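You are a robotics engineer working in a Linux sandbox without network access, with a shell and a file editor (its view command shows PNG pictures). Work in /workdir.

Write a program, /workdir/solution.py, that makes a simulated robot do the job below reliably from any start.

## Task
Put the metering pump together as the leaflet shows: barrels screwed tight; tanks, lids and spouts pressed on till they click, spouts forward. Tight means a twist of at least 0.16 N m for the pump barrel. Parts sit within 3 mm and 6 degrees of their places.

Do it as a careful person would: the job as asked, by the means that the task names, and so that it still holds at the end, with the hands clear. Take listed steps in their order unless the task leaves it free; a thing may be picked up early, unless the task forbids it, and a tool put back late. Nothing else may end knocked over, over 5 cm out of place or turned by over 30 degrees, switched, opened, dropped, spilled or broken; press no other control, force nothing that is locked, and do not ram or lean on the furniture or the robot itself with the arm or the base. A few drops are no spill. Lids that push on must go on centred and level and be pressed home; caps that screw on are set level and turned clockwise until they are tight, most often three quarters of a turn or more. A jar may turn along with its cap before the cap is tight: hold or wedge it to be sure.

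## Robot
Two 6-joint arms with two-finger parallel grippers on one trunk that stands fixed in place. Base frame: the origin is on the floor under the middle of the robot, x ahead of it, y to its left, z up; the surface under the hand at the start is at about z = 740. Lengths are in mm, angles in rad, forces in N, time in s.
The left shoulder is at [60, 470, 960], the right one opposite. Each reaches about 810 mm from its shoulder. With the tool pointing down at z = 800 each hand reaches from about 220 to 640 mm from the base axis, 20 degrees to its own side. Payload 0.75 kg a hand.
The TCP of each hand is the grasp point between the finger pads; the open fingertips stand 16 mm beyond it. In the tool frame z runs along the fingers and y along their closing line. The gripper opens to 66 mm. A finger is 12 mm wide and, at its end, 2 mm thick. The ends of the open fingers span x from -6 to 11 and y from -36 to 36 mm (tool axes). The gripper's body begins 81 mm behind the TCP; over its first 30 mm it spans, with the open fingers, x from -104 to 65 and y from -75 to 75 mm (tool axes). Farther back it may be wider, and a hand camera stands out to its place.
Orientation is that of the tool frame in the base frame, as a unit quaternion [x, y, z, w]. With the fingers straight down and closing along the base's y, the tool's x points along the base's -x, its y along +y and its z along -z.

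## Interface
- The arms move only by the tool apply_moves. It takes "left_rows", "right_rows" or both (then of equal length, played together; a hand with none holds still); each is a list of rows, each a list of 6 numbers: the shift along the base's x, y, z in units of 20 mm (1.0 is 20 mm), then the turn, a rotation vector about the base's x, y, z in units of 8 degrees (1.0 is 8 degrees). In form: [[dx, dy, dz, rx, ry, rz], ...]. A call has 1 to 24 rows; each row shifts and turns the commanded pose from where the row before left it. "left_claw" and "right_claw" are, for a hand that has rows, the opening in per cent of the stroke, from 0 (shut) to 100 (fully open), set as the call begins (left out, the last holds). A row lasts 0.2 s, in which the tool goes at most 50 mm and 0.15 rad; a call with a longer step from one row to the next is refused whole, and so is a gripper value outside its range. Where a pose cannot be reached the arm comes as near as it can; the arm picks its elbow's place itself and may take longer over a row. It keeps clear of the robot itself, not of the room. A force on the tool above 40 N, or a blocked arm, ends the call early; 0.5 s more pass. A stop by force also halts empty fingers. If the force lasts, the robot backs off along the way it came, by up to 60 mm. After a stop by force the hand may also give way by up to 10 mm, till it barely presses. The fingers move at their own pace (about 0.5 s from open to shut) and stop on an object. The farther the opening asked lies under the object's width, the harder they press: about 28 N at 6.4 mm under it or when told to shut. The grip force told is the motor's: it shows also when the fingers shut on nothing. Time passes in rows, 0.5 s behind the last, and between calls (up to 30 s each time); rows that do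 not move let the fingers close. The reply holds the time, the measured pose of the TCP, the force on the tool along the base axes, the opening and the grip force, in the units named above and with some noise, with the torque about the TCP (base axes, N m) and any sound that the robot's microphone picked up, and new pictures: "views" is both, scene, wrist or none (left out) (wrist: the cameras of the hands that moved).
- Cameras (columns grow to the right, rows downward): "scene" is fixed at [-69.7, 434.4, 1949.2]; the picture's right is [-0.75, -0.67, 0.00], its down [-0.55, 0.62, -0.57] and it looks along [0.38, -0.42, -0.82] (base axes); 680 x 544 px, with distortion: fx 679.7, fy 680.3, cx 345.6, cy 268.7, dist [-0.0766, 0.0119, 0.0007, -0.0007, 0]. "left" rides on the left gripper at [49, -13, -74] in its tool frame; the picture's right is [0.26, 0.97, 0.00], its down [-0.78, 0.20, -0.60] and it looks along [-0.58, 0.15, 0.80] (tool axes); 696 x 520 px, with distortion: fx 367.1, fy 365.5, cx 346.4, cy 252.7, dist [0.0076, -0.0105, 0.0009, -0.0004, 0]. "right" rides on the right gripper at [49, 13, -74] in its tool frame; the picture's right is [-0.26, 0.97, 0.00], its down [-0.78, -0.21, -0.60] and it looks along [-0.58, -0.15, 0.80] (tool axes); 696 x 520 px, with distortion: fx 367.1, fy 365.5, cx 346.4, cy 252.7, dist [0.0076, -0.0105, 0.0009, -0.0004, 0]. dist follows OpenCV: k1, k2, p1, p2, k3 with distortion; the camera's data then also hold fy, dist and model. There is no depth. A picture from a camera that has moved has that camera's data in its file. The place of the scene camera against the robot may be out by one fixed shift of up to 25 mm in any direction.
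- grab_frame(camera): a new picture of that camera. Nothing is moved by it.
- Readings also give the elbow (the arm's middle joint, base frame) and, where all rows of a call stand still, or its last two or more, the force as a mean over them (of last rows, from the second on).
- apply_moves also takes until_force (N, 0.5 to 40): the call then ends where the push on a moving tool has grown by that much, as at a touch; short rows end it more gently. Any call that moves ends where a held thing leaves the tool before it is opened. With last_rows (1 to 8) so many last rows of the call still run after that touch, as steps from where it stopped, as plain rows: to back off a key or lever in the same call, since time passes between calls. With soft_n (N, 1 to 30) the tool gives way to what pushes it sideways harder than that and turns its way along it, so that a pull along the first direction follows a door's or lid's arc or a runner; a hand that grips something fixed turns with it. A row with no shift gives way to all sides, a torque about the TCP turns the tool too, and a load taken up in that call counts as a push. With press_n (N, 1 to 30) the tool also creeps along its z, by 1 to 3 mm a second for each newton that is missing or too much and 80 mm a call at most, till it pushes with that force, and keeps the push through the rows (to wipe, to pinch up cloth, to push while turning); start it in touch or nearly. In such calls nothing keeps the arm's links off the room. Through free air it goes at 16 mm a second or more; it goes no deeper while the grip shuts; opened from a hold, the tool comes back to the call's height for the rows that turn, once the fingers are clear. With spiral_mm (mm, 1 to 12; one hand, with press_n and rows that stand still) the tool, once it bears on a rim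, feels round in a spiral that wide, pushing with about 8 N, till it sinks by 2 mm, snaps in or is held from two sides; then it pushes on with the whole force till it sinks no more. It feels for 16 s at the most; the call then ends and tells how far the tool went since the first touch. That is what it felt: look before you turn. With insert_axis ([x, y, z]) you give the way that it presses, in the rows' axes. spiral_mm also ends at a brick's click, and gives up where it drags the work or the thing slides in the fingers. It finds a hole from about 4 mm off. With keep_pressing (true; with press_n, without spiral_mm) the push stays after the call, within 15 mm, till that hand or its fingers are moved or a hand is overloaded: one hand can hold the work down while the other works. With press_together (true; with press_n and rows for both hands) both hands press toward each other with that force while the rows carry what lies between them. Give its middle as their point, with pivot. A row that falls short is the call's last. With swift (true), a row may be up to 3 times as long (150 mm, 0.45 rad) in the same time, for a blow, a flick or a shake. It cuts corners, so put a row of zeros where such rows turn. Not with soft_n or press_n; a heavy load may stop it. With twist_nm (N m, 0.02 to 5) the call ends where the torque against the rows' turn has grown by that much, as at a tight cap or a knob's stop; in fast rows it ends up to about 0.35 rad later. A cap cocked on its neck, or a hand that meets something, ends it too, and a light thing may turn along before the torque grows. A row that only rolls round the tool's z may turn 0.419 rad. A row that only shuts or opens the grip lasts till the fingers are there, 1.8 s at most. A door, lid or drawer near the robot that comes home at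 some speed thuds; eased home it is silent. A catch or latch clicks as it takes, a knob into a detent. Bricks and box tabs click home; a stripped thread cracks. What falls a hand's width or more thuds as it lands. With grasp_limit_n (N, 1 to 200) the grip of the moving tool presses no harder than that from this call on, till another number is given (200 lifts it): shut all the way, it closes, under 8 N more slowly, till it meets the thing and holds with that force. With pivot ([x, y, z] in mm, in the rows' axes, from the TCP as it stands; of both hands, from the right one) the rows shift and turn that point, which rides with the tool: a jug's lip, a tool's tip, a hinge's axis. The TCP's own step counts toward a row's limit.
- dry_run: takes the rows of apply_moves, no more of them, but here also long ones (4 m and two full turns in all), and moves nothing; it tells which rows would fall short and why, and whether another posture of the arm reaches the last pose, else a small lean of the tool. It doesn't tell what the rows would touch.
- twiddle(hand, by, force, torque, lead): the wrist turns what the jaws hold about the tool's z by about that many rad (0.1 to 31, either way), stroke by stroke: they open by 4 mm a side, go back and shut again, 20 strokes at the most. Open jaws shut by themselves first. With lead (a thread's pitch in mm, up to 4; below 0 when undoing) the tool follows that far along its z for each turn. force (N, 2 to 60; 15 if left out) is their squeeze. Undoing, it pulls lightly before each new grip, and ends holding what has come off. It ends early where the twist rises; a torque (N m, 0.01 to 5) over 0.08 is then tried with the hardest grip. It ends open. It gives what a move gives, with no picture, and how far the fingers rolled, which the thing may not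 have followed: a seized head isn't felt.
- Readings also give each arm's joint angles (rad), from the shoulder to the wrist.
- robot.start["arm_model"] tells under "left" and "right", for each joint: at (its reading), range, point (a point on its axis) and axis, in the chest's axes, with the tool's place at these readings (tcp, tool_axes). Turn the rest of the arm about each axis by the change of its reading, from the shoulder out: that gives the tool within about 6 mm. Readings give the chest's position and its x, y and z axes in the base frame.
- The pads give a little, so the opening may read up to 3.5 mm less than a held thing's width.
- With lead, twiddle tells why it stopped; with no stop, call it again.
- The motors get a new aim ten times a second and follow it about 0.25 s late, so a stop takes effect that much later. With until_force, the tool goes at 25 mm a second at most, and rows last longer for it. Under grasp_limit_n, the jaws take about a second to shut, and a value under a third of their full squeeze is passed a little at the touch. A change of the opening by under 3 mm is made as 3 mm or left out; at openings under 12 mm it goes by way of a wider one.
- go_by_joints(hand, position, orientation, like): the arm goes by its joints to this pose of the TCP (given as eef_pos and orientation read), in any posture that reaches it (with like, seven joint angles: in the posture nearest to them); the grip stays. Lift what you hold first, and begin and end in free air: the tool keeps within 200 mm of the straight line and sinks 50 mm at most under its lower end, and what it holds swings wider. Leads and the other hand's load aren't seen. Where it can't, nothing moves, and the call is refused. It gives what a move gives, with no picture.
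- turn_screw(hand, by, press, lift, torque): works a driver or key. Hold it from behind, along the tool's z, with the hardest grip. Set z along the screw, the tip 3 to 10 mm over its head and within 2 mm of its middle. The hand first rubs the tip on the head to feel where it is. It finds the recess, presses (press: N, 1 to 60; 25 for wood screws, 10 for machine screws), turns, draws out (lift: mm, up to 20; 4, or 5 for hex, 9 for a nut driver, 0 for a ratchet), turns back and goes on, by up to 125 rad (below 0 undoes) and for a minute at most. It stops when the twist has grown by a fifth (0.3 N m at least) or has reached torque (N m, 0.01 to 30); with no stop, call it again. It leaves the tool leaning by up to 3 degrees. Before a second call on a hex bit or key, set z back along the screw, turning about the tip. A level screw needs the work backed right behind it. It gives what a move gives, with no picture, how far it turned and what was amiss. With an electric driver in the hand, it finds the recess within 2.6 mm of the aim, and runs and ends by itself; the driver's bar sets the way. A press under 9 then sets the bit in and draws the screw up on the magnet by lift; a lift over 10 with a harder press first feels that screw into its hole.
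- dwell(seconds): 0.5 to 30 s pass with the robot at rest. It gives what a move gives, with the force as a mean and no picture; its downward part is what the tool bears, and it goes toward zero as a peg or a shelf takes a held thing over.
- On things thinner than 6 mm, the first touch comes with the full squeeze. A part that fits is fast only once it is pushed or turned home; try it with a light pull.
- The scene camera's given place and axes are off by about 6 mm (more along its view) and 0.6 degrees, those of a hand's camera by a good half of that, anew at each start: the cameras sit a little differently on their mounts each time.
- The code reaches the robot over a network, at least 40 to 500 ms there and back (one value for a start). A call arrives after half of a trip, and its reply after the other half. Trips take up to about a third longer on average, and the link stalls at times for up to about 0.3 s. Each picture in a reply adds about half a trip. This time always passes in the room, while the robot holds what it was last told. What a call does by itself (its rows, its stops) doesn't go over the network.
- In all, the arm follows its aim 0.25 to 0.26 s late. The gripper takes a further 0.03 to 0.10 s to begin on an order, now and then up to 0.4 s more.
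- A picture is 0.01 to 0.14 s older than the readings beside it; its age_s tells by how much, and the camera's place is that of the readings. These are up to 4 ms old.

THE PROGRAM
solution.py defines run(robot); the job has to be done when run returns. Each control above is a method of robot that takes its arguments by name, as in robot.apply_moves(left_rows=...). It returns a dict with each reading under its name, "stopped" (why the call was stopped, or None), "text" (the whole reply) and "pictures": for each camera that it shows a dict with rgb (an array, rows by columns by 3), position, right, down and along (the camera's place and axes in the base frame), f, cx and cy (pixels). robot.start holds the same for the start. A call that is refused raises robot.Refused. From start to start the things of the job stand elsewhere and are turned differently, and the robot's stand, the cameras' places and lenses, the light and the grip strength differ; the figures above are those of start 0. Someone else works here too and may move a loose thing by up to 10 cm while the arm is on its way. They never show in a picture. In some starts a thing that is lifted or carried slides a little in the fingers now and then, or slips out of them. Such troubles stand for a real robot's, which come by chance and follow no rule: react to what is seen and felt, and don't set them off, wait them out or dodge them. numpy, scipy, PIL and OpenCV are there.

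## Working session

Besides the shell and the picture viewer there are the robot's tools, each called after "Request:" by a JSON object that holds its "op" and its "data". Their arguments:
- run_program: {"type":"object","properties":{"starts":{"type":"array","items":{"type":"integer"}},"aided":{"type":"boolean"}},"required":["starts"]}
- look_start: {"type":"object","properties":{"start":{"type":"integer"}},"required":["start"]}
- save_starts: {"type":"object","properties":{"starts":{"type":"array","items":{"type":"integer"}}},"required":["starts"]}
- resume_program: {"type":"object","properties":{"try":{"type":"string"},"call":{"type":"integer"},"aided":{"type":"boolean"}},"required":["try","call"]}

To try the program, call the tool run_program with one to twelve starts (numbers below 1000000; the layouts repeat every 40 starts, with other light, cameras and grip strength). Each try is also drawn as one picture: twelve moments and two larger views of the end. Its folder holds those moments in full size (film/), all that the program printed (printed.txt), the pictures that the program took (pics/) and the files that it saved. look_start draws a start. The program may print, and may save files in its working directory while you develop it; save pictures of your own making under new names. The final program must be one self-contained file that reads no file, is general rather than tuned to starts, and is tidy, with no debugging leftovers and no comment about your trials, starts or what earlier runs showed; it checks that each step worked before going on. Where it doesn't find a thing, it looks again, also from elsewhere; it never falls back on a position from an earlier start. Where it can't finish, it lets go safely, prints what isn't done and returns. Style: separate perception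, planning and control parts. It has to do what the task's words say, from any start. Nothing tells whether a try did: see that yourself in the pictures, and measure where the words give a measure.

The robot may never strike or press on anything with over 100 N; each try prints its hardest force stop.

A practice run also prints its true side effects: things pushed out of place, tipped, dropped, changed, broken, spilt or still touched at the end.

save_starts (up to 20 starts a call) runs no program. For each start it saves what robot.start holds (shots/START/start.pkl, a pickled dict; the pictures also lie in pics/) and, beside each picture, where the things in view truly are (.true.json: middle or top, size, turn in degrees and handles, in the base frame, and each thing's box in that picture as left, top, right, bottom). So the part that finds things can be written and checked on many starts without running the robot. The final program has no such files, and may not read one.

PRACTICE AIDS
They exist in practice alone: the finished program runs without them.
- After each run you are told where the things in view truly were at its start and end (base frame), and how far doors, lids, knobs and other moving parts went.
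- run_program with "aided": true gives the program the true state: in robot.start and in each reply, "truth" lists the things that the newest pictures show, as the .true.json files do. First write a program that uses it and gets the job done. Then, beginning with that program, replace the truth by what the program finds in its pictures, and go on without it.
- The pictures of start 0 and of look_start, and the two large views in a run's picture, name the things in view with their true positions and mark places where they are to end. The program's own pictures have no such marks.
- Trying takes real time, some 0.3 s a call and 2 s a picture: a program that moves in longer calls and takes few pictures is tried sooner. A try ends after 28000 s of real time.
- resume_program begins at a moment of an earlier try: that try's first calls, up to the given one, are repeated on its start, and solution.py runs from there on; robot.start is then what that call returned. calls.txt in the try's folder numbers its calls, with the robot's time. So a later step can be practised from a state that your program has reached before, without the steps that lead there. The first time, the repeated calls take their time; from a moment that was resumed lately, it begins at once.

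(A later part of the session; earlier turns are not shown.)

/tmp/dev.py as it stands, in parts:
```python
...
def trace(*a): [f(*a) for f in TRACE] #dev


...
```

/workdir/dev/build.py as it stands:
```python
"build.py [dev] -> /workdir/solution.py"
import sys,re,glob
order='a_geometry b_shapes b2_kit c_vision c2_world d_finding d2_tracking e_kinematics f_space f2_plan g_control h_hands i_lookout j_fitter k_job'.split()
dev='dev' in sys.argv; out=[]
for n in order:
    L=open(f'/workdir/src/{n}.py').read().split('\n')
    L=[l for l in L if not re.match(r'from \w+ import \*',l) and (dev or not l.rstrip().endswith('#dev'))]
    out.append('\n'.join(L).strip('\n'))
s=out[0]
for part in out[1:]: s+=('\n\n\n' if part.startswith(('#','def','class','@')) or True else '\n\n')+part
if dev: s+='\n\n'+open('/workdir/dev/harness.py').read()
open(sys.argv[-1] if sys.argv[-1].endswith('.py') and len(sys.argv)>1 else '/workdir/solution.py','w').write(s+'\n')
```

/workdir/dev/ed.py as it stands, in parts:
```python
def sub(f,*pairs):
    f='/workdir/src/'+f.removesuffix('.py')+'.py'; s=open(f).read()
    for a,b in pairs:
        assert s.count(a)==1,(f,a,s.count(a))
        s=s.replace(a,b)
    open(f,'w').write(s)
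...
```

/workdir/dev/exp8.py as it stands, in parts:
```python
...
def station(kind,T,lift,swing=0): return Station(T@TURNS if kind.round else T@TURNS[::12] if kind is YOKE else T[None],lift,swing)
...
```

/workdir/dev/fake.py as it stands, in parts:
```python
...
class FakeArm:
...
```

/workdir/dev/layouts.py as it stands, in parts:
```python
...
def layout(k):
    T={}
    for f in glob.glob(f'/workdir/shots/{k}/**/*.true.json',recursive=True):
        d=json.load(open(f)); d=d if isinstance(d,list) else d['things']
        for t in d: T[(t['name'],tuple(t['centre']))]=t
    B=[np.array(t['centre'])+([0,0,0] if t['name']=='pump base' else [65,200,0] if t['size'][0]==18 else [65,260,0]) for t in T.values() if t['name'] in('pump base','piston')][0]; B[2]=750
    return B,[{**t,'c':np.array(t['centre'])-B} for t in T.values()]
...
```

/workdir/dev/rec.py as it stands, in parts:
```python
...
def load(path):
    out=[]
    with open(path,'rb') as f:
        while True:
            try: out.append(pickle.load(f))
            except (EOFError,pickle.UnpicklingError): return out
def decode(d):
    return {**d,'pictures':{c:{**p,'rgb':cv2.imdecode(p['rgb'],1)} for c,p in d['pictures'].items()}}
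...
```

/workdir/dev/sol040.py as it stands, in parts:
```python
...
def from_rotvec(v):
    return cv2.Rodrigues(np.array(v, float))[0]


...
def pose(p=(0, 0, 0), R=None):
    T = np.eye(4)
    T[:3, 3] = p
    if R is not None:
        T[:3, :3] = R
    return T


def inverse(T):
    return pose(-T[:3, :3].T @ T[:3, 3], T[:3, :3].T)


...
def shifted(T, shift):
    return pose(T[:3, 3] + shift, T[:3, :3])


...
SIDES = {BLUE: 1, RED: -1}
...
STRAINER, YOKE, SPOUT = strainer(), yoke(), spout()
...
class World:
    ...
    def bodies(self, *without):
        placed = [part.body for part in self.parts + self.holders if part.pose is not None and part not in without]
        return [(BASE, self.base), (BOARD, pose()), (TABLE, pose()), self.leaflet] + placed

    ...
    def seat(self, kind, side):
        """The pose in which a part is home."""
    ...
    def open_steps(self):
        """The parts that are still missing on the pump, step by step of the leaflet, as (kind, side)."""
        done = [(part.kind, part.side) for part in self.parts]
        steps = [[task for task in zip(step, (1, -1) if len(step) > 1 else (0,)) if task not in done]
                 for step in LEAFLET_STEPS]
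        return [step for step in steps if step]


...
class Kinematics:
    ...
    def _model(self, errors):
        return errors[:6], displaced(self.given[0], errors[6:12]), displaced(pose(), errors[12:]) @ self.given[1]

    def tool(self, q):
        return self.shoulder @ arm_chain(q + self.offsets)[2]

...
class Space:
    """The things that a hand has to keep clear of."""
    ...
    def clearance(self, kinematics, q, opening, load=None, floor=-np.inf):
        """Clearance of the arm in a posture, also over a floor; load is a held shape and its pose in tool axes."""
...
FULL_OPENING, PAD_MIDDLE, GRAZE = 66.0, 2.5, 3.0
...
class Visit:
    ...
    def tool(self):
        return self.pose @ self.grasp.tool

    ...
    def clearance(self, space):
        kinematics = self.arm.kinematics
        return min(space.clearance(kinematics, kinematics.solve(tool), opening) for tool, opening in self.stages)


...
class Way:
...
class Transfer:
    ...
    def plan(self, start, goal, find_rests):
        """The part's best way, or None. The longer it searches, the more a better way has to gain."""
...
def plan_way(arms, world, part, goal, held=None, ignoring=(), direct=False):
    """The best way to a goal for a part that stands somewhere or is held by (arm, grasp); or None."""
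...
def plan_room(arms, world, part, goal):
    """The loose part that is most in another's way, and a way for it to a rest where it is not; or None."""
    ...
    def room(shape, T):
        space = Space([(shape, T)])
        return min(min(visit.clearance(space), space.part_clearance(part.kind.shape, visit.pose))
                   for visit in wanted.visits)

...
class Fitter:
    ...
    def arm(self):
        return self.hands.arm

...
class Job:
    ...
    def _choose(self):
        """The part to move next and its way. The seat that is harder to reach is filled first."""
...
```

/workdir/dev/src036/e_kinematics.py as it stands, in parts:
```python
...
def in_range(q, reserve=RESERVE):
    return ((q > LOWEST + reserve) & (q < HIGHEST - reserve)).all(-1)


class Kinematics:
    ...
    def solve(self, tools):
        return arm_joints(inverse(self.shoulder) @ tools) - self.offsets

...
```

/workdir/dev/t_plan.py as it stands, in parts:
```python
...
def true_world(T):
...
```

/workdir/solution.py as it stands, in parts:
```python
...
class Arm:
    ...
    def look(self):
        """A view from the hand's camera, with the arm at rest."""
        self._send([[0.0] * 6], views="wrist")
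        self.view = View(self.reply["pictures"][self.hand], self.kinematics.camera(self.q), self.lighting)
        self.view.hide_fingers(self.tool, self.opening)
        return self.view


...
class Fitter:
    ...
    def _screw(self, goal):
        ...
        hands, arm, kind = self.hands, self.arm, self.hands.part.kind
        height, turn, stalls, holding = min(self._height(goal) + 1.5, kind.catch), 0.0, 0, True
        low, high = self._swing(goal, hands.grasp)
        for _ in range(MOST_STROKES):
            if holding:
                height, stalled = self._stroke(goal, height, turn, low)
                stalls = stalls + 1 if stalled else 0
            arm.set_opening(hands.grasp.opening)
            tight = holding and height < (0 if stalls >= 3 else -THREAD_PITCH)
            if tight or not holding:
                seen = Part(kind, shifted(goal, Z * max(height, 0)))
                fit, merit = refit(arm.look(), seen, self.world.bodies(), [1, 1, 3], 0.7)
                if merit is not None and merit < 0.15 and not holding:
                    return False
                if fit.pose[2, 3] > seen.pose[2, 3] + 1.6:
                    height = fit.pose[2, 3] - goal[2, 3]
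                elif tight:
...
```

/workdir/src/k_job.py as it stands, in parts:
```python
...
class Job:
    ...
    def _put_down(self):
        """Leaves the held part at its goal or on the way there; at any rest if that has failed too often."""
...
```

```bash
cd /workdir && cp -r src dev/src040 && python - <<'E'
import sys; sys.path.insert(0,'dev')
from ed import sub
sub('k_job',
("""        self.goal, self.tries, self.visit = None, 0, None

""","""        self.goal, self.tries, self.visit = None, 0, None
        self.plan = None        # what was to be brought where at the last picking up, and by which visits

"""),
("""                setbacks, troubled = setbacks + 1, True
""","""                setbacks, troubled, self.plan = setbacks + 1, True, None
"""),
("""        options = options or [option for part in parts if (option := plan_room(arms, world, part, seat))]
""","""        if all(way.visits[-1].failures > 1 for _, way in options):
            options = [option for part in parts if (option := plan_room(arms, world, part, seat))] or options
"""),
("""    def _pick_up(self):
        part, way = self._choose()
""","""    def _review(self, part, way):
        \"\"\"If the last leg has left a part no nearer to its goal, what was planned for it counts as failed.\"\"\"
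        task = part.kind, way.visits[-1].station.side
        if self.plan and self.plan[0] == task and len(way.visits) >= len(self.plan[1]):
            for visit in self.plan[1][1:]:
                visit.arm.failed.append(visit.tool)
        self.plan = task, way.visits

    def _pick_up(self):
        part, way = self._choose()
        self._review(part, way)
"""))
sub('f2_plan',
("""    blocker = min(loose, key=lambda other: room(*other.body))
""","""    blocker = min(loose, key=lambda other: room(*other.body))
    if room(*blocker.body) > 20:
        return None
"""))
E
grep -n "class Kind" -B2 -A6 src/b2_kit.py src/b_shapes.py; grep -n "FAR" src/f_space.py | head -3; sed -n '/def clearance/,/^$/p' src/f_space.py; ls runs/036_start128/ | tr '\n' ' ' | head -c 700; sed -n '/^\[535\]/,/^\[600\]/p' runs/036_start128/log.txt | cut -c1-200 | head -50
```

```text
src/b2_kit.py-27-
src/b2_kit.py-28-@dataclass(eq=False)
src/b2_kit.py:29:class Kind:
src/b2_kit.py-30-    """A kind of thing. Its frame has the origin in the middle of its foot and z along its axis."""
src/b2_kit.py-31-    name: str
src/b2_kit.py-32-    family: str
src/b2_kit.py-33-    colour: int             # by which it is looked for
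src/b2_kit.py-34-    shape: Shape
src/b2_kit.py-35-    grips: tuple = ()       # (height on the axis, width there, depth beyond the TCP)
53:    FAR = 35.0
70:        return [min(d, self._box_distance(move(tool, c)), self.FAR) for d, c in zip(distances, corners)]
74:        local = local[((local - shape.centre) ** 2).sum(1) < (shape.bound + self.FAR) ** 2]
    def clearance(self, kinematics, q, opening, load=None, floor=-np.inf):
        """Clearance of the arm in a posture, also over a floor; load is a held shape and its pose in tool axes."""
        tool = kinematics.tool(q)
        outermost = [PALM.corners, [(0, side * opening / 2, 16) for side in (1, -1)]]
        gaps = [*self.hand_clearances(tool, opening), self.forearm_clearance(*kinematics.links(q)[1:]),
                deck_gap(q) + 15]
        if load:
            outermost.append(move(load[1], load[0].surface[::4]))
            gaps.append(self.part_clearance(load[0], tool @ load[1]))
        return min(*gaps, move(tool, np.vstack(outermost))[:, 2].min() - floor)

B.pkl calls.pkl calls.txt film film.png log.txt pics printed.txt solution.py state_1013.pkl state_1029.pkl state_1064.pkl state_1077.pkl state_1113.pkl state_1171.pkl state_1186.pkl state_1216.pkl state_1230.pkl state_1283.pkl state_1295.pkl state_1308.pkl state_1323.pkl state_1361.pkl state_305.pkl state_320.pkl state_508.pkl state_523.pkl state_535.pkl state_550.pkl state_561.pkl state_579.pkl state_656.pkl state_671.pkl state_685.pkl state_785.pkl state_806.pkl state_81.pkl state_834.pkl state_850.pkl state_887.pkl state_902.pkl state_934.pkl state_949.pkl state_96.pkl state_975.pkl state_990.pkl [535] ===== strainer 1 5.7 [('right', 10, 12, [71, -351, 0]), ('right', 10, 12, [-117, 0, 0]), ('left', 55, 12, [-117, 0, 0]), ('left', 55, 12, [50, 47,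 29])]
      t=878 real=1581 cpu=81
[539]       TRUTH resin tank [-85, 224, 47] foot 0.0 tilt 0 yaw -144
[539]    refit strainer 0.4 0.62 48 True [ 0.13 -0.84 -0.11  0.19 -0.38 -0.  ]
[539]    refit strainer 0.62 0.8 59 True [ 0.16 -0.28 -0.04  0.12 -0.06  0.  ]
[539]    refit hardener tank 0.86 0.97 165 True [-0.06  0.04 -0.29  0.3   0.11  0.01]
[539]    refit red lid 0.67 0.68 40 True [-0.34 -0.85 -0.11 -0.06  0.03 -0.  ]
[539]    refit red piston 0.0 0.0 0 False [0. 0. 0. 0. 0. 0.]
[542]    refit strainer 0.56 0.78 85 True [ 0.46 -0.84 -0.22  0.09 -0.19 -0.01]
[545]    reached [-0.37 -0.08 -0.65  0.02  0.14 -0.13]
[547]    shut 10.4 12 33.3 [-0.4   0.   -0.96  0.02  0.1  -0.14]
[548]    standing 0.88 53 [ 0.26  0.01 -0.18 -0.04 -0.83 -0.  ]
[550]       TRUTH strainer [72, -351, 40] foot 23.0 tilt 0 yaw -49
[550]    held 0.89 54 [ 0.02  0.09 -0.02  0.11 -0.08  0.  ] | moved 0.89 54 [ 0.05  0.11 -0.04  0.14 -0.12  0.01]
[550]   -->  None [-117.    0.    0.] 5.7
[553]       TRUTH strainer [-116, -1, 52] foot 35.0 tilt 1 yaw -50
[553]    held 0.8 46 [ 0.01  0.17 -0.12  0.08 -0.03  0.  ] | moved 0.8 47 [ 0.13  0.24 -0.33  0.05  0.02  0.01]
[556]     lower 2.1 [-0.72 -1.18  0.97] [-5.2 -6.2  2.9] 
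[557]     lower 0.1 [-0.71 -1.09  0.98] [-7.5 -9.7  4.3] 
[558]     lower -1.9 [-0.48 -0.8   0.87] [-0.4 -1.3  7.1] 
[561] ===== strainer 1 3.6 [('left', 55, 12, [-117, 0, 0]), ('left', 55, 12, [50, 47, 29])]
      t=925 real=1639 cpu=86
[566]       TRUTH strainer [-117, -1, 17] foot 0.0 tilt 0 yaw -49
[566]    refit strainer 0.7 0.8 52 True [-0.1  -0.56 -0.02  0.31  0.12 -0.  ]
[569]    refit strainer 0.73 0.79 72 True [ 1.05 -0.36 -0.73  0.12 -0.17  0.03]
[572]    reached [-1.08 -1.63  0.75  0.04  0.07 -0.14]
[573]     settle [ 0.32  2.44 -0.8 ] [-0.3  -0.06  0.04]
[574]     settle [-0.43  0.14  1.66] [0.01 0.02 0.22]
[576]    shut 10.4 12 33.2 [ 0.11 -1.17  2.72 -0.45 -0.36  0.15]
[577]    standing 0.73 43 [ 0.75 -0.06  0.26 -0.23 -0.05 -0.  ]
[579]       TRUTH strainer [-116, 0, 37] foot 19.0 tilt 1 yaw -50
[579]    held 0.67 37 [ 0.2   0.26  0.01  0.34 -0.39  0.01] | moved 0.68 38 [ 0.32  0.27 -0.02  0.33 -0.44  0.01]
[579]   -->  1 [50.85 47.02 29.87] 2.7
[579]    aside [-12.57  21.61  35.7 ]
[582]       TRUTH strainer [37, 69, 85] foot 68.0 tilt 0 yaw -111
[582]    held 0.84 49 [ 0.09  0.08 -0.2   0.18 -0.09 -0.  ] | moved 0.84 49 [ 0.09  0.09 -0.2   0.23 -0.05 -0.  ]
[582]    base 0.92 194 [-0.57 -1.1   0.25  0.03  0.01 -0.07]
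[585]       TRUTH strainer [48, 48, 61] foot 43.0 tilt 1 yaw -111
[585]    held 0.8 39 [ 0.41 -0.53 -0.24 -0.83 -0.57  0.01] | moved 0.81 40 [ 0.71 -1.   -0.18 -1.94 -1.25  0.03]
[585]    base 0.89 204 [-0.08 -0.23 -0.3  -0.03  0.03 -0.01]
[587]     settle [ 0.4  -0.97  0.48] [-0.23 -0.43  0.09]
[588]     settle [ 1.29  0.19 -0.6 ] [-0.17 -0.37  0.04]
[589]     settle [ 0.81 -0.46  1.71] [-0.29 -0.43 -0.1 ]
[590]     settle [-2.62  0.93 -1.52] [ 0.05 -0.19 -0.14]
[591]     settle [ 1.41  0.79 -0.18] [-0.14 -0.49 -0.  ]
[592]     settle [ 0.41  0.96 -0.13] [-0.11 -0.3  -0.04]
[593]     settle [-0.61  0.27 -0.3 ] [-0.08 -0.17 -0.04]
[594]     settle [-1.45 -0.04 -1.08] [-0.07 -0.23 -0.12]
[595]     lower 10.1 [ 0.52  0.04 11.01] [-7.3  4.2  4. ] 
[596]     lower 8.1 [ 0.6  -0.08 10.79] [-6.8  3.7  4.1] 
```

```bash
cd /workdir/dev && cat > t_168e.py <<'E'
from t_plan import *
import k_job, types
from k_job import Job
k_job.trace=lambda *a:None
def sim(seed):
    rng=np.random.default_rng(seed)
    B,T=layout(168); arms=[FakeArm(h,B) for h in('left','right')]; W=true_world(T)
    for a in arms:
        k=a.kinematics; k.errors=np.r_[rng.normal(0,1,6)*[.005,.008,.008,.03,.03,.03],rng.normal(0,1,6)*[3,3,3,.004,.004,.01],np.zeros(6)]
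        k.offsets,k.shoulder,k.mount=k._model(k.errors)
    for p in W.parts:
        if p.kind.family=='barrel': p.side=SIDES[p.kind.colour]; p.pose=W.seat(p.kind,p.side)
        if p.kind.family=='tank': p.pose=shifted(p.pose,rng.normal(0,2,3)*[1,1,0])
    bias=rng.normal(0,0.012)
    J=Job.__new__(Job); J.world=W; J.goal=J.visit=J.plan=None; J.tries=0; log=[]
    H=J.hands=types.SimpleNamespace(arms=arms,part=None)
    J.lookout=types.SimpleNamespace(find_missing=lambda p:None,inspect=lambda p,v:None)
    def take(part,v):
        H.part,H.arm=part,v.arm; part.pose=None; v.arm.tool=shifted(v.tool,Z*25)
        H.grasp=replace(v.grasp,tool=pose(rng.normal(0,.7,3),from_rotvec(rng.normal(0,0.01,3)*[1,1,0]+[0,bias,0]))@v.grasp.tool,graze=GRAZE); H.held_pose=v.arm.tool@inverse(H.grasp.tool)
        G=v.grasp.tool; log.append(f"{part.kind.name[:5]}:{v.arm.hand[0]}{np.degrees(np.arctan2(-G[2,0],-G[2,2])):.0f}")
    def leave(v):
        H.part.pose=v.pose; H.part.side=v.station.side; H.part=None; log[-1]+='!' if v.station.side is not None else ''
    H.take=take; J.fitter=types.SimpleNamespace(leave=leave)
    try:
        for i in range(24):
            if W.open_steps()[0][0][0] is not STRAINER: break
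            J._put_down() if H.part else J._pick_up()
    except Trouble as t: log.append(str(t))
    print(seed,*log,flush=True)
for s in map(int,sys.argv[1:]): sim(s)
E
export OMP_NUM_THREADS=1; time ( (timeout 100 python t_168e.py 0 2 4 6 8 10 12 14 16 18 20 22 24 26 28 > /tmp/a.txt 2>&1 &  timeout 100 python t_168e.py 1 3 5 7 9 11 13 15 17 19 21 23 25 27 29 > /tmp/b.txt 2>&1; wait) ); cat /tmp/a.txt /tmp/b.txt
```

```text
0 resin:l10 strai:r10 strai:l55 strai:l55 strai:l55! strai:r35!
2 resin:l10 strai:r10 strai:l55! strai:r35!
4 resin:l10 strai:r10 strai:l55! strai:r35!
6 resin:l10 strai:r10 strai:l55! strai:r35!
8 resin:l10 strai:r10 strai:l60! strai:r35!
10 resin:l10 strai:r10 strai:l55! strai:r35!
12 resin:l10 strai:r10 strai:l55! strai:r35!
14 resin:l10 strai:r10 strai:l55! strai:r35!
1 resin:l10 strai:r10 strai:l60! strai:r35!
3 resin:l10 strai:r10 strai:l60! strai:r35!
5 resin:l10 strai:r10 strai:l55! strai:r35!
7 resin:l10 strai:r20 strai:l60! strai:r40!
9 resin:l10 strai:r10 strai:l55 strai:l55! strai:r35!
11 resin:l10 strai:r10 strai:l55 strai:l55! strai:r35!
13 resin:l10 strai:r10 strai:l55 strai:l55 strai:l55 resin:l30 strai:l-50! strai:r35!
real	1m40.010s
user	2m59.078s
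sys	0m19.063s
```

```bash
cd /workdir && python - <<'E'
import sys; sys.path.insert(0,'dev')
from ed import sub, between
sub('k_job',
("""        self.plan = None        # what was to be brought where at the last picking up, and by which visits
""","""        self.task, self.plan = None, None       # of the last picking up; the plan is void after a setback
"""),
("""        task = part.kind, way.visits[-1].station.side
        if self.plan and self.plan[0] == task and len(way.visits) >= len(self.plan[1]):
            for visit in self.plan[1][1:]:
                visit.arm.failed.append(visit.tool)
        self.plan = task, way.visits
""","""        task = part.kind, way.visits[-1].station.side
        if self.plan and task == self.task and len(way.visits) >= len(self.plan.visits):
            for visit in self.plan.visits[1:]:
                visit.arm.failed.append(visit.tool)
        self.task, self.plan = task, way

    def _without_detour(self, way):
        \"\"\"Where a new grip has not helped, the held part goes the planned way even with no reserve left.\"\"\"
        if self.plan and (not way or len(way.visits) > len(self.plan.visits)):
            taking, leaving, *later = self.plan.visits
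            leaving = replace(leaving, grasp=self.hands.grasp)
            if leaving.failures and leaving.possible(Space(self.world.bodies())):
                trace('   no reserve') #dev
                return Way([taking, leaving, *later], self.plan.cost)
        return way
"""),
("""            way = plan_way(hands.arms, world, hands.part, goal, held)
""","""            way = self._without_detour(plan_way(hands.arms, world, hands.part, goal, held))
"""))
sub('f2_plan',
("""for tool, opening in self.stages)

""","""for tool, opening in self.stages)

    def possible(self, space):
        \"\"\"Whether the visit can be made at all, if need be without the reserves that plans keep.\"\"\"
        postures = self.arm.kinematics.solve(np.array([tool for tool, _ in self.stages]))
        return in_range(postures, 0).all() and self.clearance(space) > 1

"""))
E
sed -n 8,9p src/e_kinematics.py; sed -n 5,8p src/e_kinematics.py
cd dev; sed -i 's/J.goal=J.visit=J.plan=None/J.goal=J.visit=J.plan=J.task=None/; s/pose(rng.normal(0,.7,3),/pose(rng.normal(0,.7,3)+shift,/; s/    bias=rng.normal(0,0.012)/    bias=rng.normal(0,0.015); shift=rng.normal(0,1.5,3)*[1,0,1.3]; [setattr(p,"pose",pose([-85,256,0])) for p in W.parts if p.kind.name=="resin tank"]; [p for p in W.parts if p.kind is STRAINER][1].pose=pose([-117,0,0])/' t_168e.py
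sed -i 's/^k_job.trace=.*/k_job.trace=lambda *a:a[0]=="   no reserve" and print("(NR)",end=" ")/' t_168e.py
export OMP_NUM_THREADS=1; time ( (timeout 80 python t_168e.py $(seq 0 2 60) > /tmp/a.txt 2>&1 &  timeout 80 python t_168e.py $(seq 1 2 61) > /tmp/b.txt 2>&1; wait) ); cat /tmp/a.txt /tmp/b.txt
```

```text
HIGHEST = np.array([2.98, 1.23, 2.85, 2.98, 2.13, 2.98])
RESERVE = np.array([0.08, 0.015, 0.1, 0.08, 0.08, 0.08])         # what plans leave of them for corrections

UPPER_ARM, FOREARM, HAND, ELBOW_KINK = 305.8, 300.0, 199.7, 0.196
LOWEST = np.array([-2.98, -1.71, 0.42, -2.98, 0.18, -2.98])      # joint ranges, clear of singular postures
HIGHEST = np.array([2.98, 1.23, 2.85, 2.98, 2.13, 2.98])
0 strai:l55! strai:r35!
2 strai:l55! strai:r35!
4 strai:l55! strai:r35!
6 strai:l55 strai:l55! strai:r35!
8 strai:l60! strai:r35!
10 strai:l55! strai:r35!
(NR) 12 strai:l55 strai:l55! strai:r35!
14 strai:l55! strai:r35!
16 strai:l55! strai:r35!
18 strai:l60! strai:r35!
20 strai:l55 strai:l55 strai:l55 strai:l-50! strai:r35!
22 strai:l55! strai:r35!
24 strai:l55 strai:l55 strai:l55! strai:r35!
(NR) 26 strai:l60 strai:l60! strai:r35!
28 strai:l55! strai:r35!
30 strai:l55! strai:r35!
(NR) 32 strai:l55 strai:l55! strai:r35!
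34 strai:l60! strai:r35!
(NR) 36 strai:l55 strai:l55 strai:l55! strai:r35!
(NR) 38 strai:l55 strai:l55! strai:r35!
1 strai:l60 strai:l60! strai:r35!
3 strai:l60! strai:r35!
5 strai:l55! strai:r35!
7 strai:l60! strai:r40!
9 strai:l55! strai:r35!
11 strai:l55! strai:r35!
(NR) 13 strai:l55 strai:l55! strai:r35!
15 strai:l60! strai:r35!
17 strai:l55! strai:r35!
19 strai:l55! strai:r35!
21 strai:l55! strai:r35!
23 strai:l55! strai:r35!
(NR) 25 strai:l55 strai:l55! strai:r35!
27 strai:l60! strai:r35!
29 strai:l55 strai:l55! strai:r35!
31 strai:l55! strai:r35!
33 strai:l60 strai:l60! strai:r35!
35 strai:l55! strai:r35!
37 strai:l60! strai:r35!
(NR) 39 strai:l55 strai:l55! strai:r35!
41 strai:l55! strai:r35!
43 strai:l55! strai:r35!
45 strai:l55! strai:r35!
47 strai:l55! strai:r35!
49 strai:l55! strai:r35!
51 strai:l60! strai:r35!
53 strai:l55! strai:r35!
55 strai:l55 strai:l55! strai:r35!
real	1m20.014s
user	2m22.691s
sys	0m15.755s
```

```bash
cd /workdir && python dev/build.py dev && ls dev/*.txt
```

```text
dev/resume.txt
```

Request:
{"op": "run_program", "data": {"starts": [168,208], "aided": true}}

```text
start 168: the program ran to its end; ended at 2534 s after 1442 calls; force stops 1, the hardest at 40 N; side effects: none; picture: runs/042_start168/film.png
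truly, at the start (base frame, mm): strainer middle [586.0, -241.0, 767.0], turned -167.0 degrees; piston middle [520.0, -250.0, 795.0], turned 90.0 degrees; strainer middle [657.0, -402.0, 767.0], turned -49.0 degrees; piston middle [520.0, -310.0, 795.0], turned 90.0 degrees; yoke middle [734.0, 344.0, 770.0], turned 167.0 degrees; resin tank middle [543.0, 153.0, 797.0], turned -144.0 degrees; tank lid middle [604.0, 247.0, 759.0], turned -127.0 degrees; pump barrel middle [725.0, 147.0, 779.0], turned 52.0 degrees; spout middle [768.0, 217.0, 785.0], turned 100.0 degrees; hardener tank middle [609.0, -309.0, 797.0], turned 36.0 degrees; tank lid middle [581.0, -386.0, 759.0], turned 171.0 degrees; pump barrel middle [772.0, -303.0, 779.0], turned -44.0 degrees; spout middle [594.0, 328.0, 785.0], turned -120.0 degrees; pump base middle [585.0, -50.0, 770.0], turned -90.0 degrees; green carrying board middle [620.0, -50.0, 751.0], turned -90.0 degrees
truly, at the end (base frame, mm): piston middle [567.0, -5.0, 836.0], turned 41.0 degrees; piston middle [567.0, -95.0, 836.0], turned 61.0 degrees; yoke middle [566.0, -50.0, 885.0], turned 90.0 degrees; resin tank middle [637.0, -6.0, 827.0], turned 110.0 degrees; tank lid middle [637.0, -6.0, 878.0], turned 146.0 degrees; pump barrel middle [567.0, -5.0, 809.0], turned 62.0 degrees; spout middle [496.0, -30.0, 815.0], turned -88.0 degrees; hardener tank middle [637.0, -95.0, 828.0], turned 5.0 degrees; tank lid middle [637.0, -95.0, 878.0], turned 95.0 degrees; pump barrel middle [567.0, -95.0, 809.0], turned 30.0 degrees; spout middle [496.0, -70.0, 815.0], turned -90.0 degrees
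Setback: the left arm was stopped (stopped in row 6 (left hand): the held thing left the tool; the commanded pose is now the measured one).
Setback: the blue barrel slipped out of the fingers.
Setback: the strainer has slid in the fingers.
The metering pump is assembled.

start 208: the program ran to its end; ended at 2327 s after 1351 calls; force stops 0; side effects: none; picture: runs/042_start208/film.png
truly, at the start (base frame, mm): strainer middle [586.0, -241.0, 767.0], turned -167.0 degrees; piston middle [520.0, -250.0, 795.0], turned 90.0 degrees; strainer middle [657.0, -402.0, 767.0], turned -49.0 degrees; piston middle [520.0, -310.0, 795.0], turned 90.0 degrees; yoke middle [734.0, 344.0, 770.0], turned 167.0 degrees; resin tank middle [543.0, 153.0, 797.0], turned -144.0 degrees; tank lid middle [604.0, 247.0, 759.0], turned -127.0 degrees; pump barrel middle [725.0, 147.0, 779.0], turned 52.0 degrees; spout middle [768.0, 217.0, 785.0], turned 100.0 degrees; hardener tank middle [609.0, -309.0, 797.0], turned 36.0 degrees; tank lid middle [581.0, -386.0, 759.0], turned 171.0 degrees; pump barrel middle [772.0, -303.0, 779.0], turned -44.0 degrees; spout middle [594.0, 328.0, 785.0], turned -120.0 degrees; pump base middle [585.0, -50.0, 770.0], turned -90.0 degrees; green carrying board middle [620.0, -50.0, 751.0], turned -90.0 degrees
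truly, at the end (base frame, mm): piston middle [568.0, -5.0, 836.0], turned 44.0 degrees; piston middle [568.0, -95.0, 836.0], turned 75.0 degrees; yoke middle [567.0, -51.0, 885.0], turned 90.0 degrees; resin tank middle [638.0, -6.0, 828.0], turned 126.0 degrees; tank lid middle [638.0, -6.0, 878.0], turned 142.0 degrees; pump barrel middle [568.0, -5.0, 809.0], turned 52.0 degrees; spout middle [497.0, -30.0, 815.0], turned -90.0 degrees; hardener tank middle [638.0, -96.0, 828.0], turned 5.0 degrees; tank lid middle [638.0, -96.0, 878.0], turned 95.0 degrees; pump barrel middle [568.0, -95.0, 809.0], turned 31.0 degrees; spout middle [497.0, -71.0, 815.0], turned -90.0 degrees
Setback: the spout has slid in the fingers.
Setback: the spout has slid in the fingers.
Setback: the spout has slid in the fingers.
The metering pump is assembled.
```

```bash
cd /workdir; for r in runs/041_start*; do echo $r; grep -E "=====|TROUBLE|no reserve|-->|END|Traceback" $r/log.txt | cut -c1-210; done
```

```text
runs/041_start*grep: runs/041_start*/log.txt: No such file or directory
```

```bash
cd /workdir && python dev/build.py && cp solution.py dev/sol043.py; awk 'length>120' solution.py; grep -nE "#dev|trace\(|truth" solution.py; for r in runs/042_start*; do echo $r; grep -E "===== (strainer|resin tank)|TROUBLE|no reserve|END|Traceback" $r/log.txt | cut -c1-170; done; ls -ld --time-style=full-iso runs/04*  runs/042*/solution.py runs/042*/film.png runs/042*/state_8?.pkl| awk '{print $7,$9}'; diff dev/sol040.py solution.py
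```

```text
50:    angle = math.atan2(math.hypot(*sine), (R.trace() - 1) / 2)
runs/042_start168
[144] TROUBLE the left arm was stopped (stopped in row 6 (left hand): the held thing left the tool; the commanded pose is now the measured one)
[144] TROUBLE the blue barrel slipped out of the fingers
[548] ===== resin tank None 0.0 [('left', 10, 56, [-41, 202, 0]), ('left', 10, 56, [-85, 256, 0])]
[576] ===== strainer 1 6.2 [('right', 10, 12, [71, -352, 0]), ('right', 10, 12, [-117, 0, 0]), ('left', 55, 12, [-117, 0, 0]), ('left', 55, 12, [51, 45, 29])]
[603] ===== strainer 1 4.1 [('left', 55, 12, [-117, 0, 0]), ('left', 55, 12, [51, 45, 29])]
[635] ===== strainer 1 4.0 [('left', 55, 12, [-117, 96, 0]), ('left', 55, 12, [51, 45, 29])]
[675] TROUBLE the strainer has slid in the fingers
[689] ===== strainer 1 6.6 [('left', -50, 12, [-116, 158, 1]), ('left', -50, 12, [51, 44, 30])]
[718] ===== strainer 1 6.5 [('left', -50, 12, [-113, 159, 0]), ('left', -50, 12, [51, 44, 30])]
[732]    no reserve
[895] ===== strainer -1 2.0 [('right', 35, 12, [0, -191, 0]), ('right', 35, 12, [52, -45, 30])]
[938] ===== resin tank 1 3.7 [('left', 50, 56, [-87, 257, 0]), ('left', 50, 56, [51, 44, 29])]
[1442] END t=2534 real=3274 cpu=200 rss=366
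runs/042_start208
[495] ===== resin tank None 0.0 [('left', 10, 56, [-41, 202, 0]), ('left', 10, 56, [-85, 224, 0])]
[523] ===== strainer 1 6.2 [('right', 10, 12, [71, -351, 0]), ('right', 10, 12, [-117, 0, 0]), ('left', 55, 12, [-117, 0, 0]), ('left', 55, 12, [52, 45, 29])]
[549] ===== strainer 1 4.1 [('left', 55, 12, [-115, 0, 0]), ('left', 55, 12, [52, 45, 29])]
[576] ===== strainer 1 4.1 [('left', 55, 12, [-116, 95, 0]), ('left', 55, 12, [52, 45, 29])]
[591]    no reserve
[652] ===== strainer -1 2.0 [('right', 35, 12, [0, -191, 0]), ('right', 35, 12, [51, -45, 29])]
[699] ===== resin tank 1 3.7 [('left', 50, 56, [-85, 222, 0]), ('left', 50, 56, [52, 44, 29])]
[1124] TROUBLE the spout has slid in the fingers
[1132] TROUBLE the spout has slid in the fingers
[1183] TROUBLE the spout has slid in the fingers
[1351] END t=2327 real=3113 cpu=234 rss=365
03:04:28.718160655 runs/040_start161
03:06:49.310166585 runs/040_start162
03:12:11.494180174 runs/040_start163
03:06:50.986166655 runs/040_start164
03:04:24.838160491 runs/040_start165
03:11:26.646178282 runs/040_start166
03:02:14.470154992 runs/040_start167
03:48:36.958272353 runs/040_start168
03:06:47.978166528 runs/040_start169
03:07:40.818168757 runs/040_start170
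03:07:50.930169184 runs/040_start171
03:03:39.034158559 runs/040_start172
04:54:04.462438009 runs/042_start168
00:00:00.000000000 runs/042_start168/film.png
03:57:59.390213122 runs/042_start168/solution.py
04:51:43.174432049 runs/042_start208
00:00:00.000000000 runs/042_start208/film.png
03:57:58.625157694 runs/042_start208/solution.py
1526a1527,1531
>     def possible(self, space):
>         """Whether the visit can be made at all, if need be without the reserves that plans keep."""
>         postures = self.arm.kinematics.solve(np.array([tool for tool, _ in self.stages]))
>         return in_range(postures, 0).all() and self.clearance(space) > 1
> 
1641a1647,1648
>     if room(*blocker.body) > 20:
>         return None
2477a2485
>         self.task, self.plan = None, None       # of the last picking up; the plan is void after a setback
2498c2506
<                 setbacks, troubled = setbacks + 1, True
---
>                 setbacks, troubled, self.plan = setbacks + 1, True, None
2531c2539,2540
<         options = options or [option for part in parts if (option := plan_room(arms, world, part, seat))]
---
>         if all(way.visits[-1].failures > 1 for _, way in options):
>             options = [option for part in parts if (option := plan_room(arms, world, part, seat))] or options
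2537a2547,2563
>     def _review(self, part, way):
>         """If the last leg has left a part no nearer to its goal, what was planned for it counts as failed."""
>         task = part.kind, way.visits[-1].station.side
>         if self.plan and task == self.task and len(way.visits) >= len(self.plan.visits):
>             for visit in self.plan.visits[1:]:
>                 visit.arm.failed.append(visit.tool)
>         self.task, self.plan = task, way
> 
>     def _without_detour(self, way):
>         """Where a new grip has not helped, the held part goes the planned way even with no reserve left."""
>         if self.plan and (not way or len(way.visits) > len(self.plan.visits)):
>             taking, leaving, *later = self.plan.visits
>             leaving = replace(leaving, grasp=self.hands.grasp)
>             if leaving.failures and leaving.possible(Space(self.world.bodies())):
>                 return Way([taking, leaving, *later], self.plan.cost)
>         return way
> 
2539a2566
>         self._review(part, way)
2556c2583
<             way = plan_way(hands.arms, world, hands.part, goal, held)
---
>             way = self._without_detour(plan_way(hands.arms, world, hands.part, goal, held))ls: cannot access 'runs/042*/state_8?.pkl': No such file or directory
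```

```bash
cd /workdir && cat dev/rec.py dev/replay.py | cut -c1-220; cat dev/build.py | cut -c1-200; ls -d runs/038*; grep -n "#dev" src/*.py | grep -v "trace("; grep -h END runs/038*/log.txt
```

```text
"dev only: records calls and views"
import sys,pickle,time,cv2,numpy as np
sys.path.insert(0,'/workdir/src')
np.set_printoptions(precision=2,suppress=True,linewidth=200)
class Recorder:
    def __init__(s,robot): s.robot=robot; s.Refused=robot.Refused; s.truth=robot.start.get('truth'); s.start=robot.start; s.f=open('calls.pkl','wb'); s.n=0; s.t=0; s.seen={}; s.log=None; s.B=None; s.dump('start',{},robot
    def dump(s,name,kw,r):
        d=dict(r); d['pictures']={c:{**p,'rgb':cv2.imencode('.png',np.ascontiguousarray(p['rgb']))[1]} for c,p in r.get('pictures',{}).items()}
        pickle.dump((name,kw,d),s.f); s.f.flush(); s.n+=1
        s.t=r.get('t',s.t)
        if r.get('truth') and d['pictures']:
            s.truth=r['truth']
            for t in s.truth:
                if t['name']=='pump base' and s.B is None: s.B=np.r_[t['centre'][:2],750]; pickle.dump(s.B,open('B.pkl','wb'))
            new=[]
            for t in s.truth:
                if not all(k in t for k in ('size','tilt','foot_top_z','yaw')): continue
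                key=(t['name'],t['size'][0]); c=np.array(t['centre'],float); old=s.seen.setdefault(key,[])
                if not any(np.abs(c-o).max()<1.5 and abs(t['tilt']-tl)<2 for o,tl in old[-6:]):
                    old.append((c,t['tilt']))
                    if s.B is not None and s.n>40: new.append(f"{t['name']} {(c-s.B).astype(int).tolist()} foot {t['foot_top_z'][0]-750} tilt {t['tilt']} yaw {t['yaw']:.0f}")
            if new and s.log: s.log('      TRUTH','; '.join(new))
    def __getattr__(s,name):
        def call(**kw):
            r=getattr(s.robot,name)(**kw); s.dump(name,kw,r); return r
        return call
def load(path):
    out=[]
    with open(path,'rb') as f:
        while True:
            try: out.append(pickle.load(f))
            except (EOFError,pickle.UnpicklingError): return out
def decode(d):
    return {**d,'pictures':{c:{**p,'rgb':cv2.imdecode(p['rgb'],1)} for c,p in d['pictures'].items()}}
class Replay:
    class Refused(Exception): pass
    class End(BaseException): pass
    def __init__(s,run): s.calls=load(f'/workdir/runs/{run}/calls.pkl'); s.start=decode(s.calls[0][2]); s.n=1; s.truth=s.start.get('truth')
    def __getattr__(s,name):
        def call(**kw):
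            if s.n>=len(s.calls): raise s.End()
            n,k,d=s.calls[s.n]; s.n+=1
            if n!=name or set(k)!=set(kw): print('DIVERGED at',s.n-1,n,list(k),name,list(kw)); raise s.End()
            if d.get('truth'): s.truth=d['truth']
            return decode(d)
        return call
"replay.py RUN: runs solution.py (dev build) on recorded calls, in /tmp/replay"
import sys,os; sys.path.insert(0,'/workdir/dev')
from rec import *
os.makedirs('/tmp/replay',exist_ok=True); os.chdir('/tmp/replay')
g={'__name__':'__main__'}; exec(compile(open('/workdir/solution.py').read(),'solution.py','exec'),g)
r=Replay(sys.argv[1])
try: g['run'](r)
except Replay.End: print('end of the record at',r.n)
"build.py [dev] -> /workdir/solution.py"
import sys,re,glob
order='a_geometry b_shapes b2_kit c_vision c2_world d_finding d2_tracking e_kinematics f_space f2_plan g_control h_hands i_lookout j_fitter k_job'.split()
dev='dev' in sys.argv; out=[]
for n in order:
    L=open(f'/workdir/src/{n}.py').read().split('\n')
    L=[l for l in L if not re.match(r'from \w+ import \*',l) and (dev or not l.rstrip().endswith('#dev'))]
    out.append('\n'.join(L).strip('\n'))
s=out[0]
for part in out[1:]: s+=('\n\n\n' if part.startswith(('#','def','class','@')) or True else '\n\n')+part
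if dev: s+='\n\n'+open('/workdir/dev/harness.py').read()
open(sys.argv[-1] if sys.argv[-1].endswith('.py') and len(sys.argv)>1 else '/workdir/solution.py','w').write(s+'\n')
runs/038_start146
runs/038_start150
runs/038_start151
runs/038_start152
runs/038_start153
runs/038_start154
runs/038_start155
runs/038_start156
runs/038_start157
runs/038_start158
runs/038_start159
runs/038_start160
src/a_geometry.py:112:TRACE=[] #dev
src/j_fitter.py:276:            if height < 0.5: arm.look() #dev
[937] END t=1713 real=2243 cpu=166 rss=348
[1133] END t=2225 real=2801 cpu=191 rss=335
[1090] END t=2143 real=2734 cpu=153 rss=366
[1037] END t=1904 real=2404 cpu=153 rss=367
[1089] END t=2111 real=2635 cpu=160 rss=367
[847] END t=1587 real=2126 cpu=117 rss=366
[1058] END t=2196 real=2852 cpu=162 rss=386
[1128] END t=2394 real=2802 cpu=179 rss=386
[889] END t=1921 real=2448 cpu=151 rss=366
[1066] END t=2044 real=2538 cpu=157 rss=347
[935] END t=1739 real=2254 cpu=158 rss=405
[935] END t=1844 real=2341 cpu=161 rss=386
```

View /workdir/runs/042_start168/film.png

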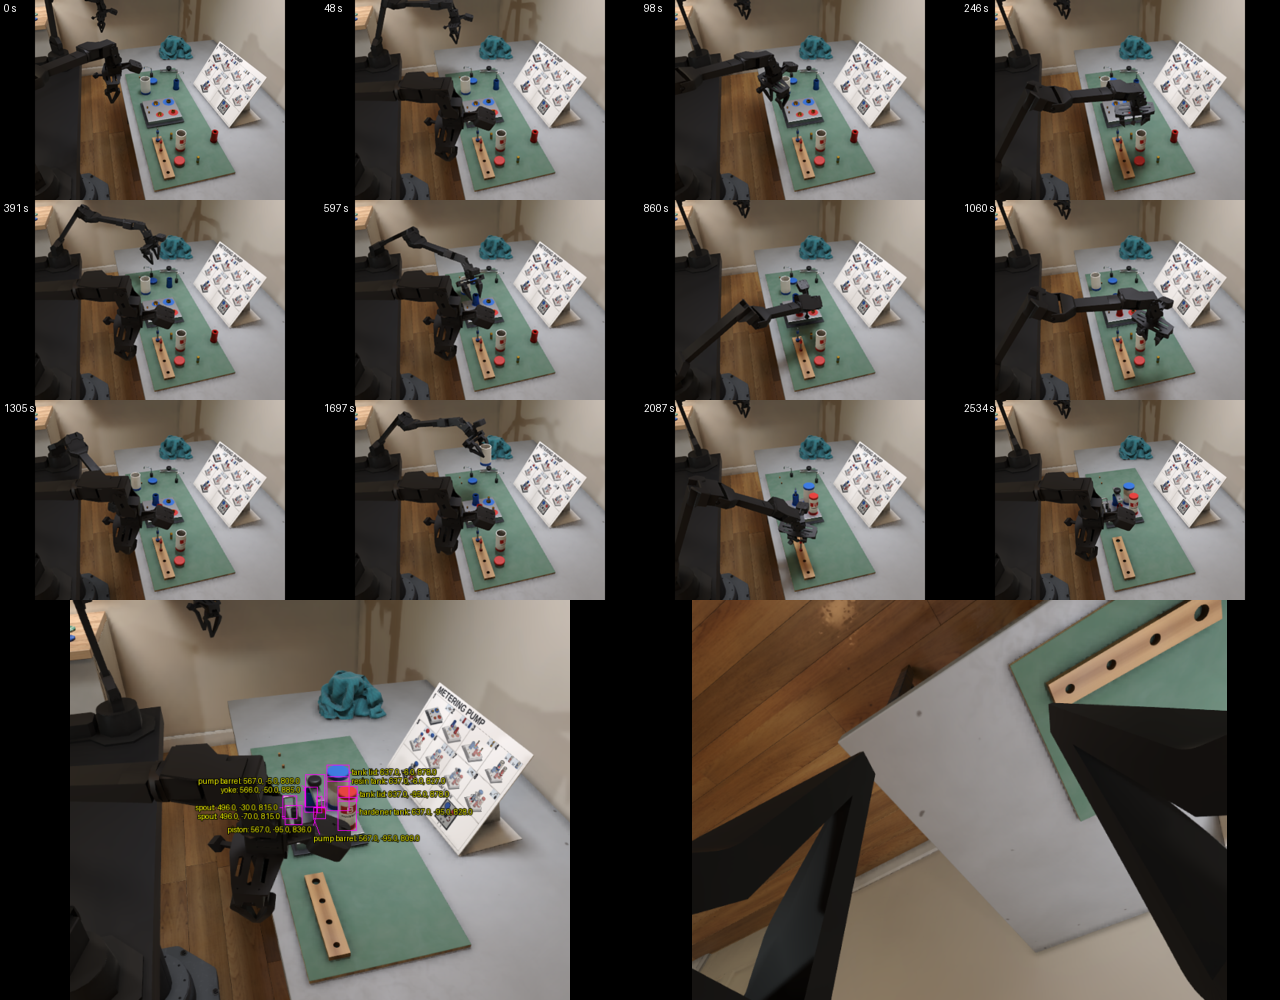

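```bash
cd /workdir && cat > dev/replay2.py <<'E'
"replay2.py RUN...: the final file on recorded replies without the truth; compares every command"
import sys,os,io,contextlib; sys.path.insert(0,'/workdir/dev')
from rec import *
cv2.setNumThreads(1)
src=open('/workdir/solution.py').read()
mark="            tight = holding and height <"
assert src.count(mark)==1
src=src.replace(mark,"            if height < 0.5: arm.look()\n"+mark)   # the logged runs took this one extra picture
class R:
    class Refused(Exception): pass
    def __init__(s,run):
        s.calls=load(f'/workdir/runs/{run}/calls.pkl'); s.start=s.clean(s.calls[0][2]); s.n=1; s.worst=0; s.run=run; s.text=io.StringIO(); s.t0=time.time()
    def clean(s,d): d=decode(d); d.pop('truth',None); return d
    def end(s,why): os.write(1,f'{s.run} {why}: {s.n-1}/{len(s.calls)-1} calls, worst row diff {s.worst:.4f}, {time.time()-s.t0:.0f}s, {s.text.getvalue().splitlines()[-1:]}\n'.encode()); os._exit(0)
    def __getattr__(s,name):
        def call(**kw):
            if s.n>=len(s.calls): s.end('RAN PAST')
            n,k,d=s.calls[s.n]
            if n!=name or set(k)!=set(kw): s.end('DIVERGED')
            for key in kw:
                if key.endswith('rows'):
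                    if np.shape(k[key])!=np.shape(kw[key]): s.end('DIVERGED(shape)')
                    s.worst=max(s.worst,np.abs(np.array(k[key])-kw[key]).max())
            s.n+=1; return s.clean(d)
        return call
g={'__name__':'__main__'}; exec(compile(src,'solution.py','exec'),g); r=R(sys.argv[1])
with contextlib.redirect_stdout(r.text): g['run'](r)
r.end('ended')
E
export OMP_NUM_THREADS=1 OPENBLAS_NUM_THREADS=1; (printf '%s\n' 042_start168 042_start208 038_start146 038_start150 038_start151 038_start152 038_start153 038_start154 038_start155 038_start156 038_start157 038_start158 038_start159 038_start160 | timeout 540 xargs -P2 -n1 python dev/replay2.py) 2>&1
```

```text
042_start168 ended: 1442/1442 calls, worst row diff 0.0000, 196s, ['The metering pump is assembled.']
042_start208 ended: 1351/1351 calls, worst row diff 0.0000, 225s, ['The metering pump is assembled.']
038_start146 ended: 937/937 calls, worst row diff 0.0000, 162s, ['The metering pump is assembled.']
038_start150 ended: 1133/1133 calls, worst row diff 0.0000, 193s, ['The metering pump is assembled.']
038_start151 ended: 1090/1090 calls, worst row diff 0.0000, 172s, ['The metering pump is assembled.']
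```

```bash
cd /workdir && export OMP_NUM_THREADS=1 OPENBLAS_NUM_THREADS=1; pkill -f replay2.py; (printf '%s\n' 038_start153 038_start154 038_start155 038_start156 038_start157 038_start158 | timeout 560 xargs -P2 -n1 python dev/replay2.py) 2>&1; pkill -f "dev/replay2" ; cmp solution.py dev/sol043.py && echo same; grep -nE "open\(|pickle|/workdir|^import|^from" solution.py
```

```text
038_start154 ended: 847/847 calls, worst row diff 0.0000, 141s, ['The metering pump is assembled.']
038_start153 ended: 1089/1089 calls, worst row diff 0.0000, 205s, ['The metering pump is assembled.']
038_start155 ended: 1058/1058 calls, worst row diff 0.0000, 203s, ['The metering pump is assembled.']
038_start156 ended: 1128/1128 calls, worst row diff 0.0000, 232s, ['The metering pump is assembled.']
038_start157 ended: 889/889 calls, worst row diff 0.0000, 173s, ['The metering pump is assembled.']
same
6:import contextlib
7:import copy
8:import functools
9:import heapq
10:import itertools
11:import math
12:import re
13:from dataclasses import dataclass, replace
14:from operator import attrgetter, itemgetter
16:import cv2
17:import numpy as np
18:from scipy.optimize import least_squares
19:from scipy.spatial import ConvexHull
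20:from scipy.spatial.transform import Rotation
```

View /workdir/runs/040_start170/film.png

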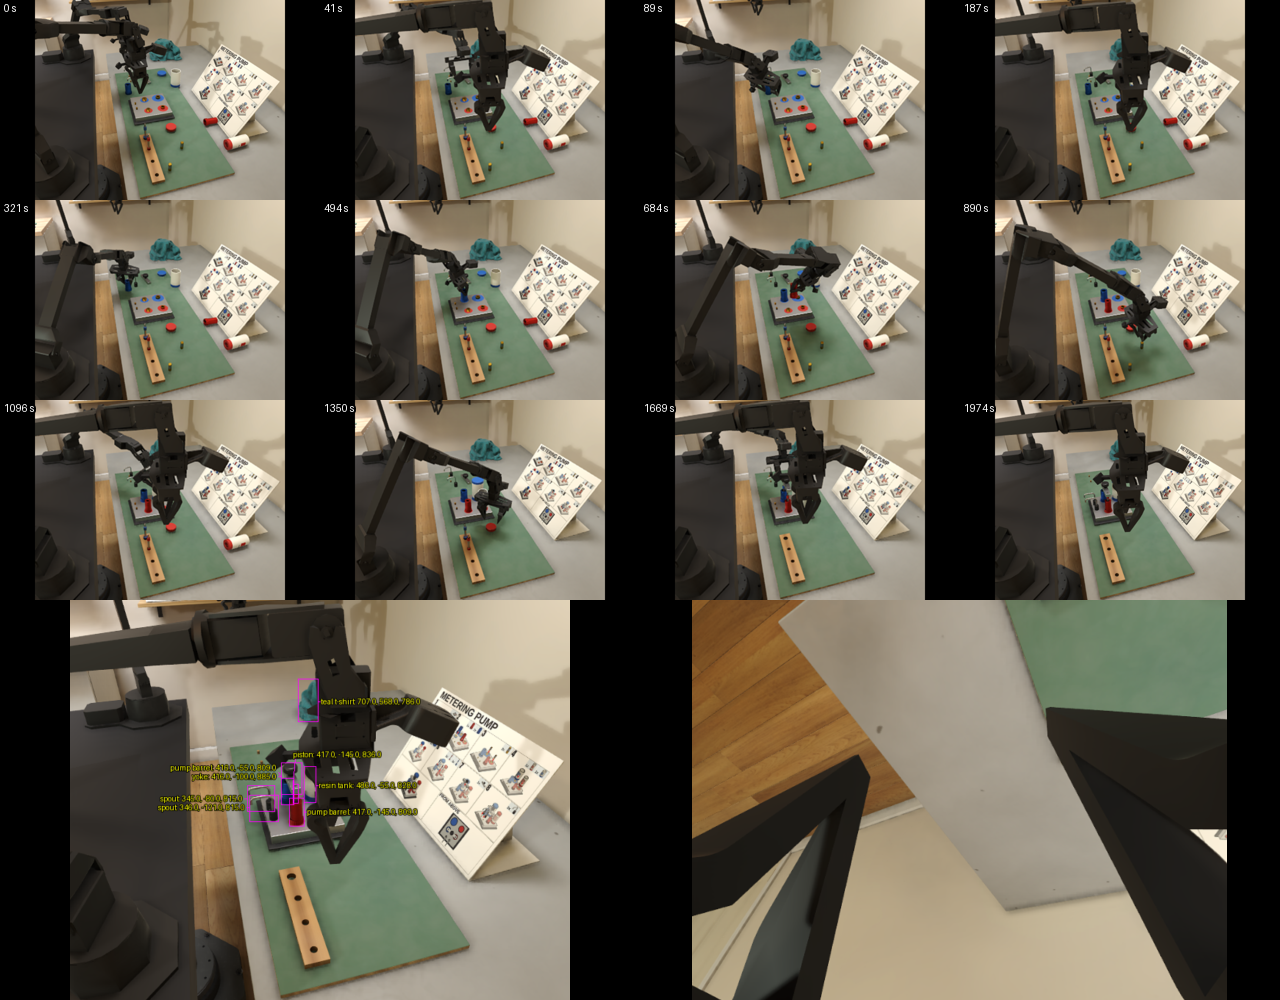

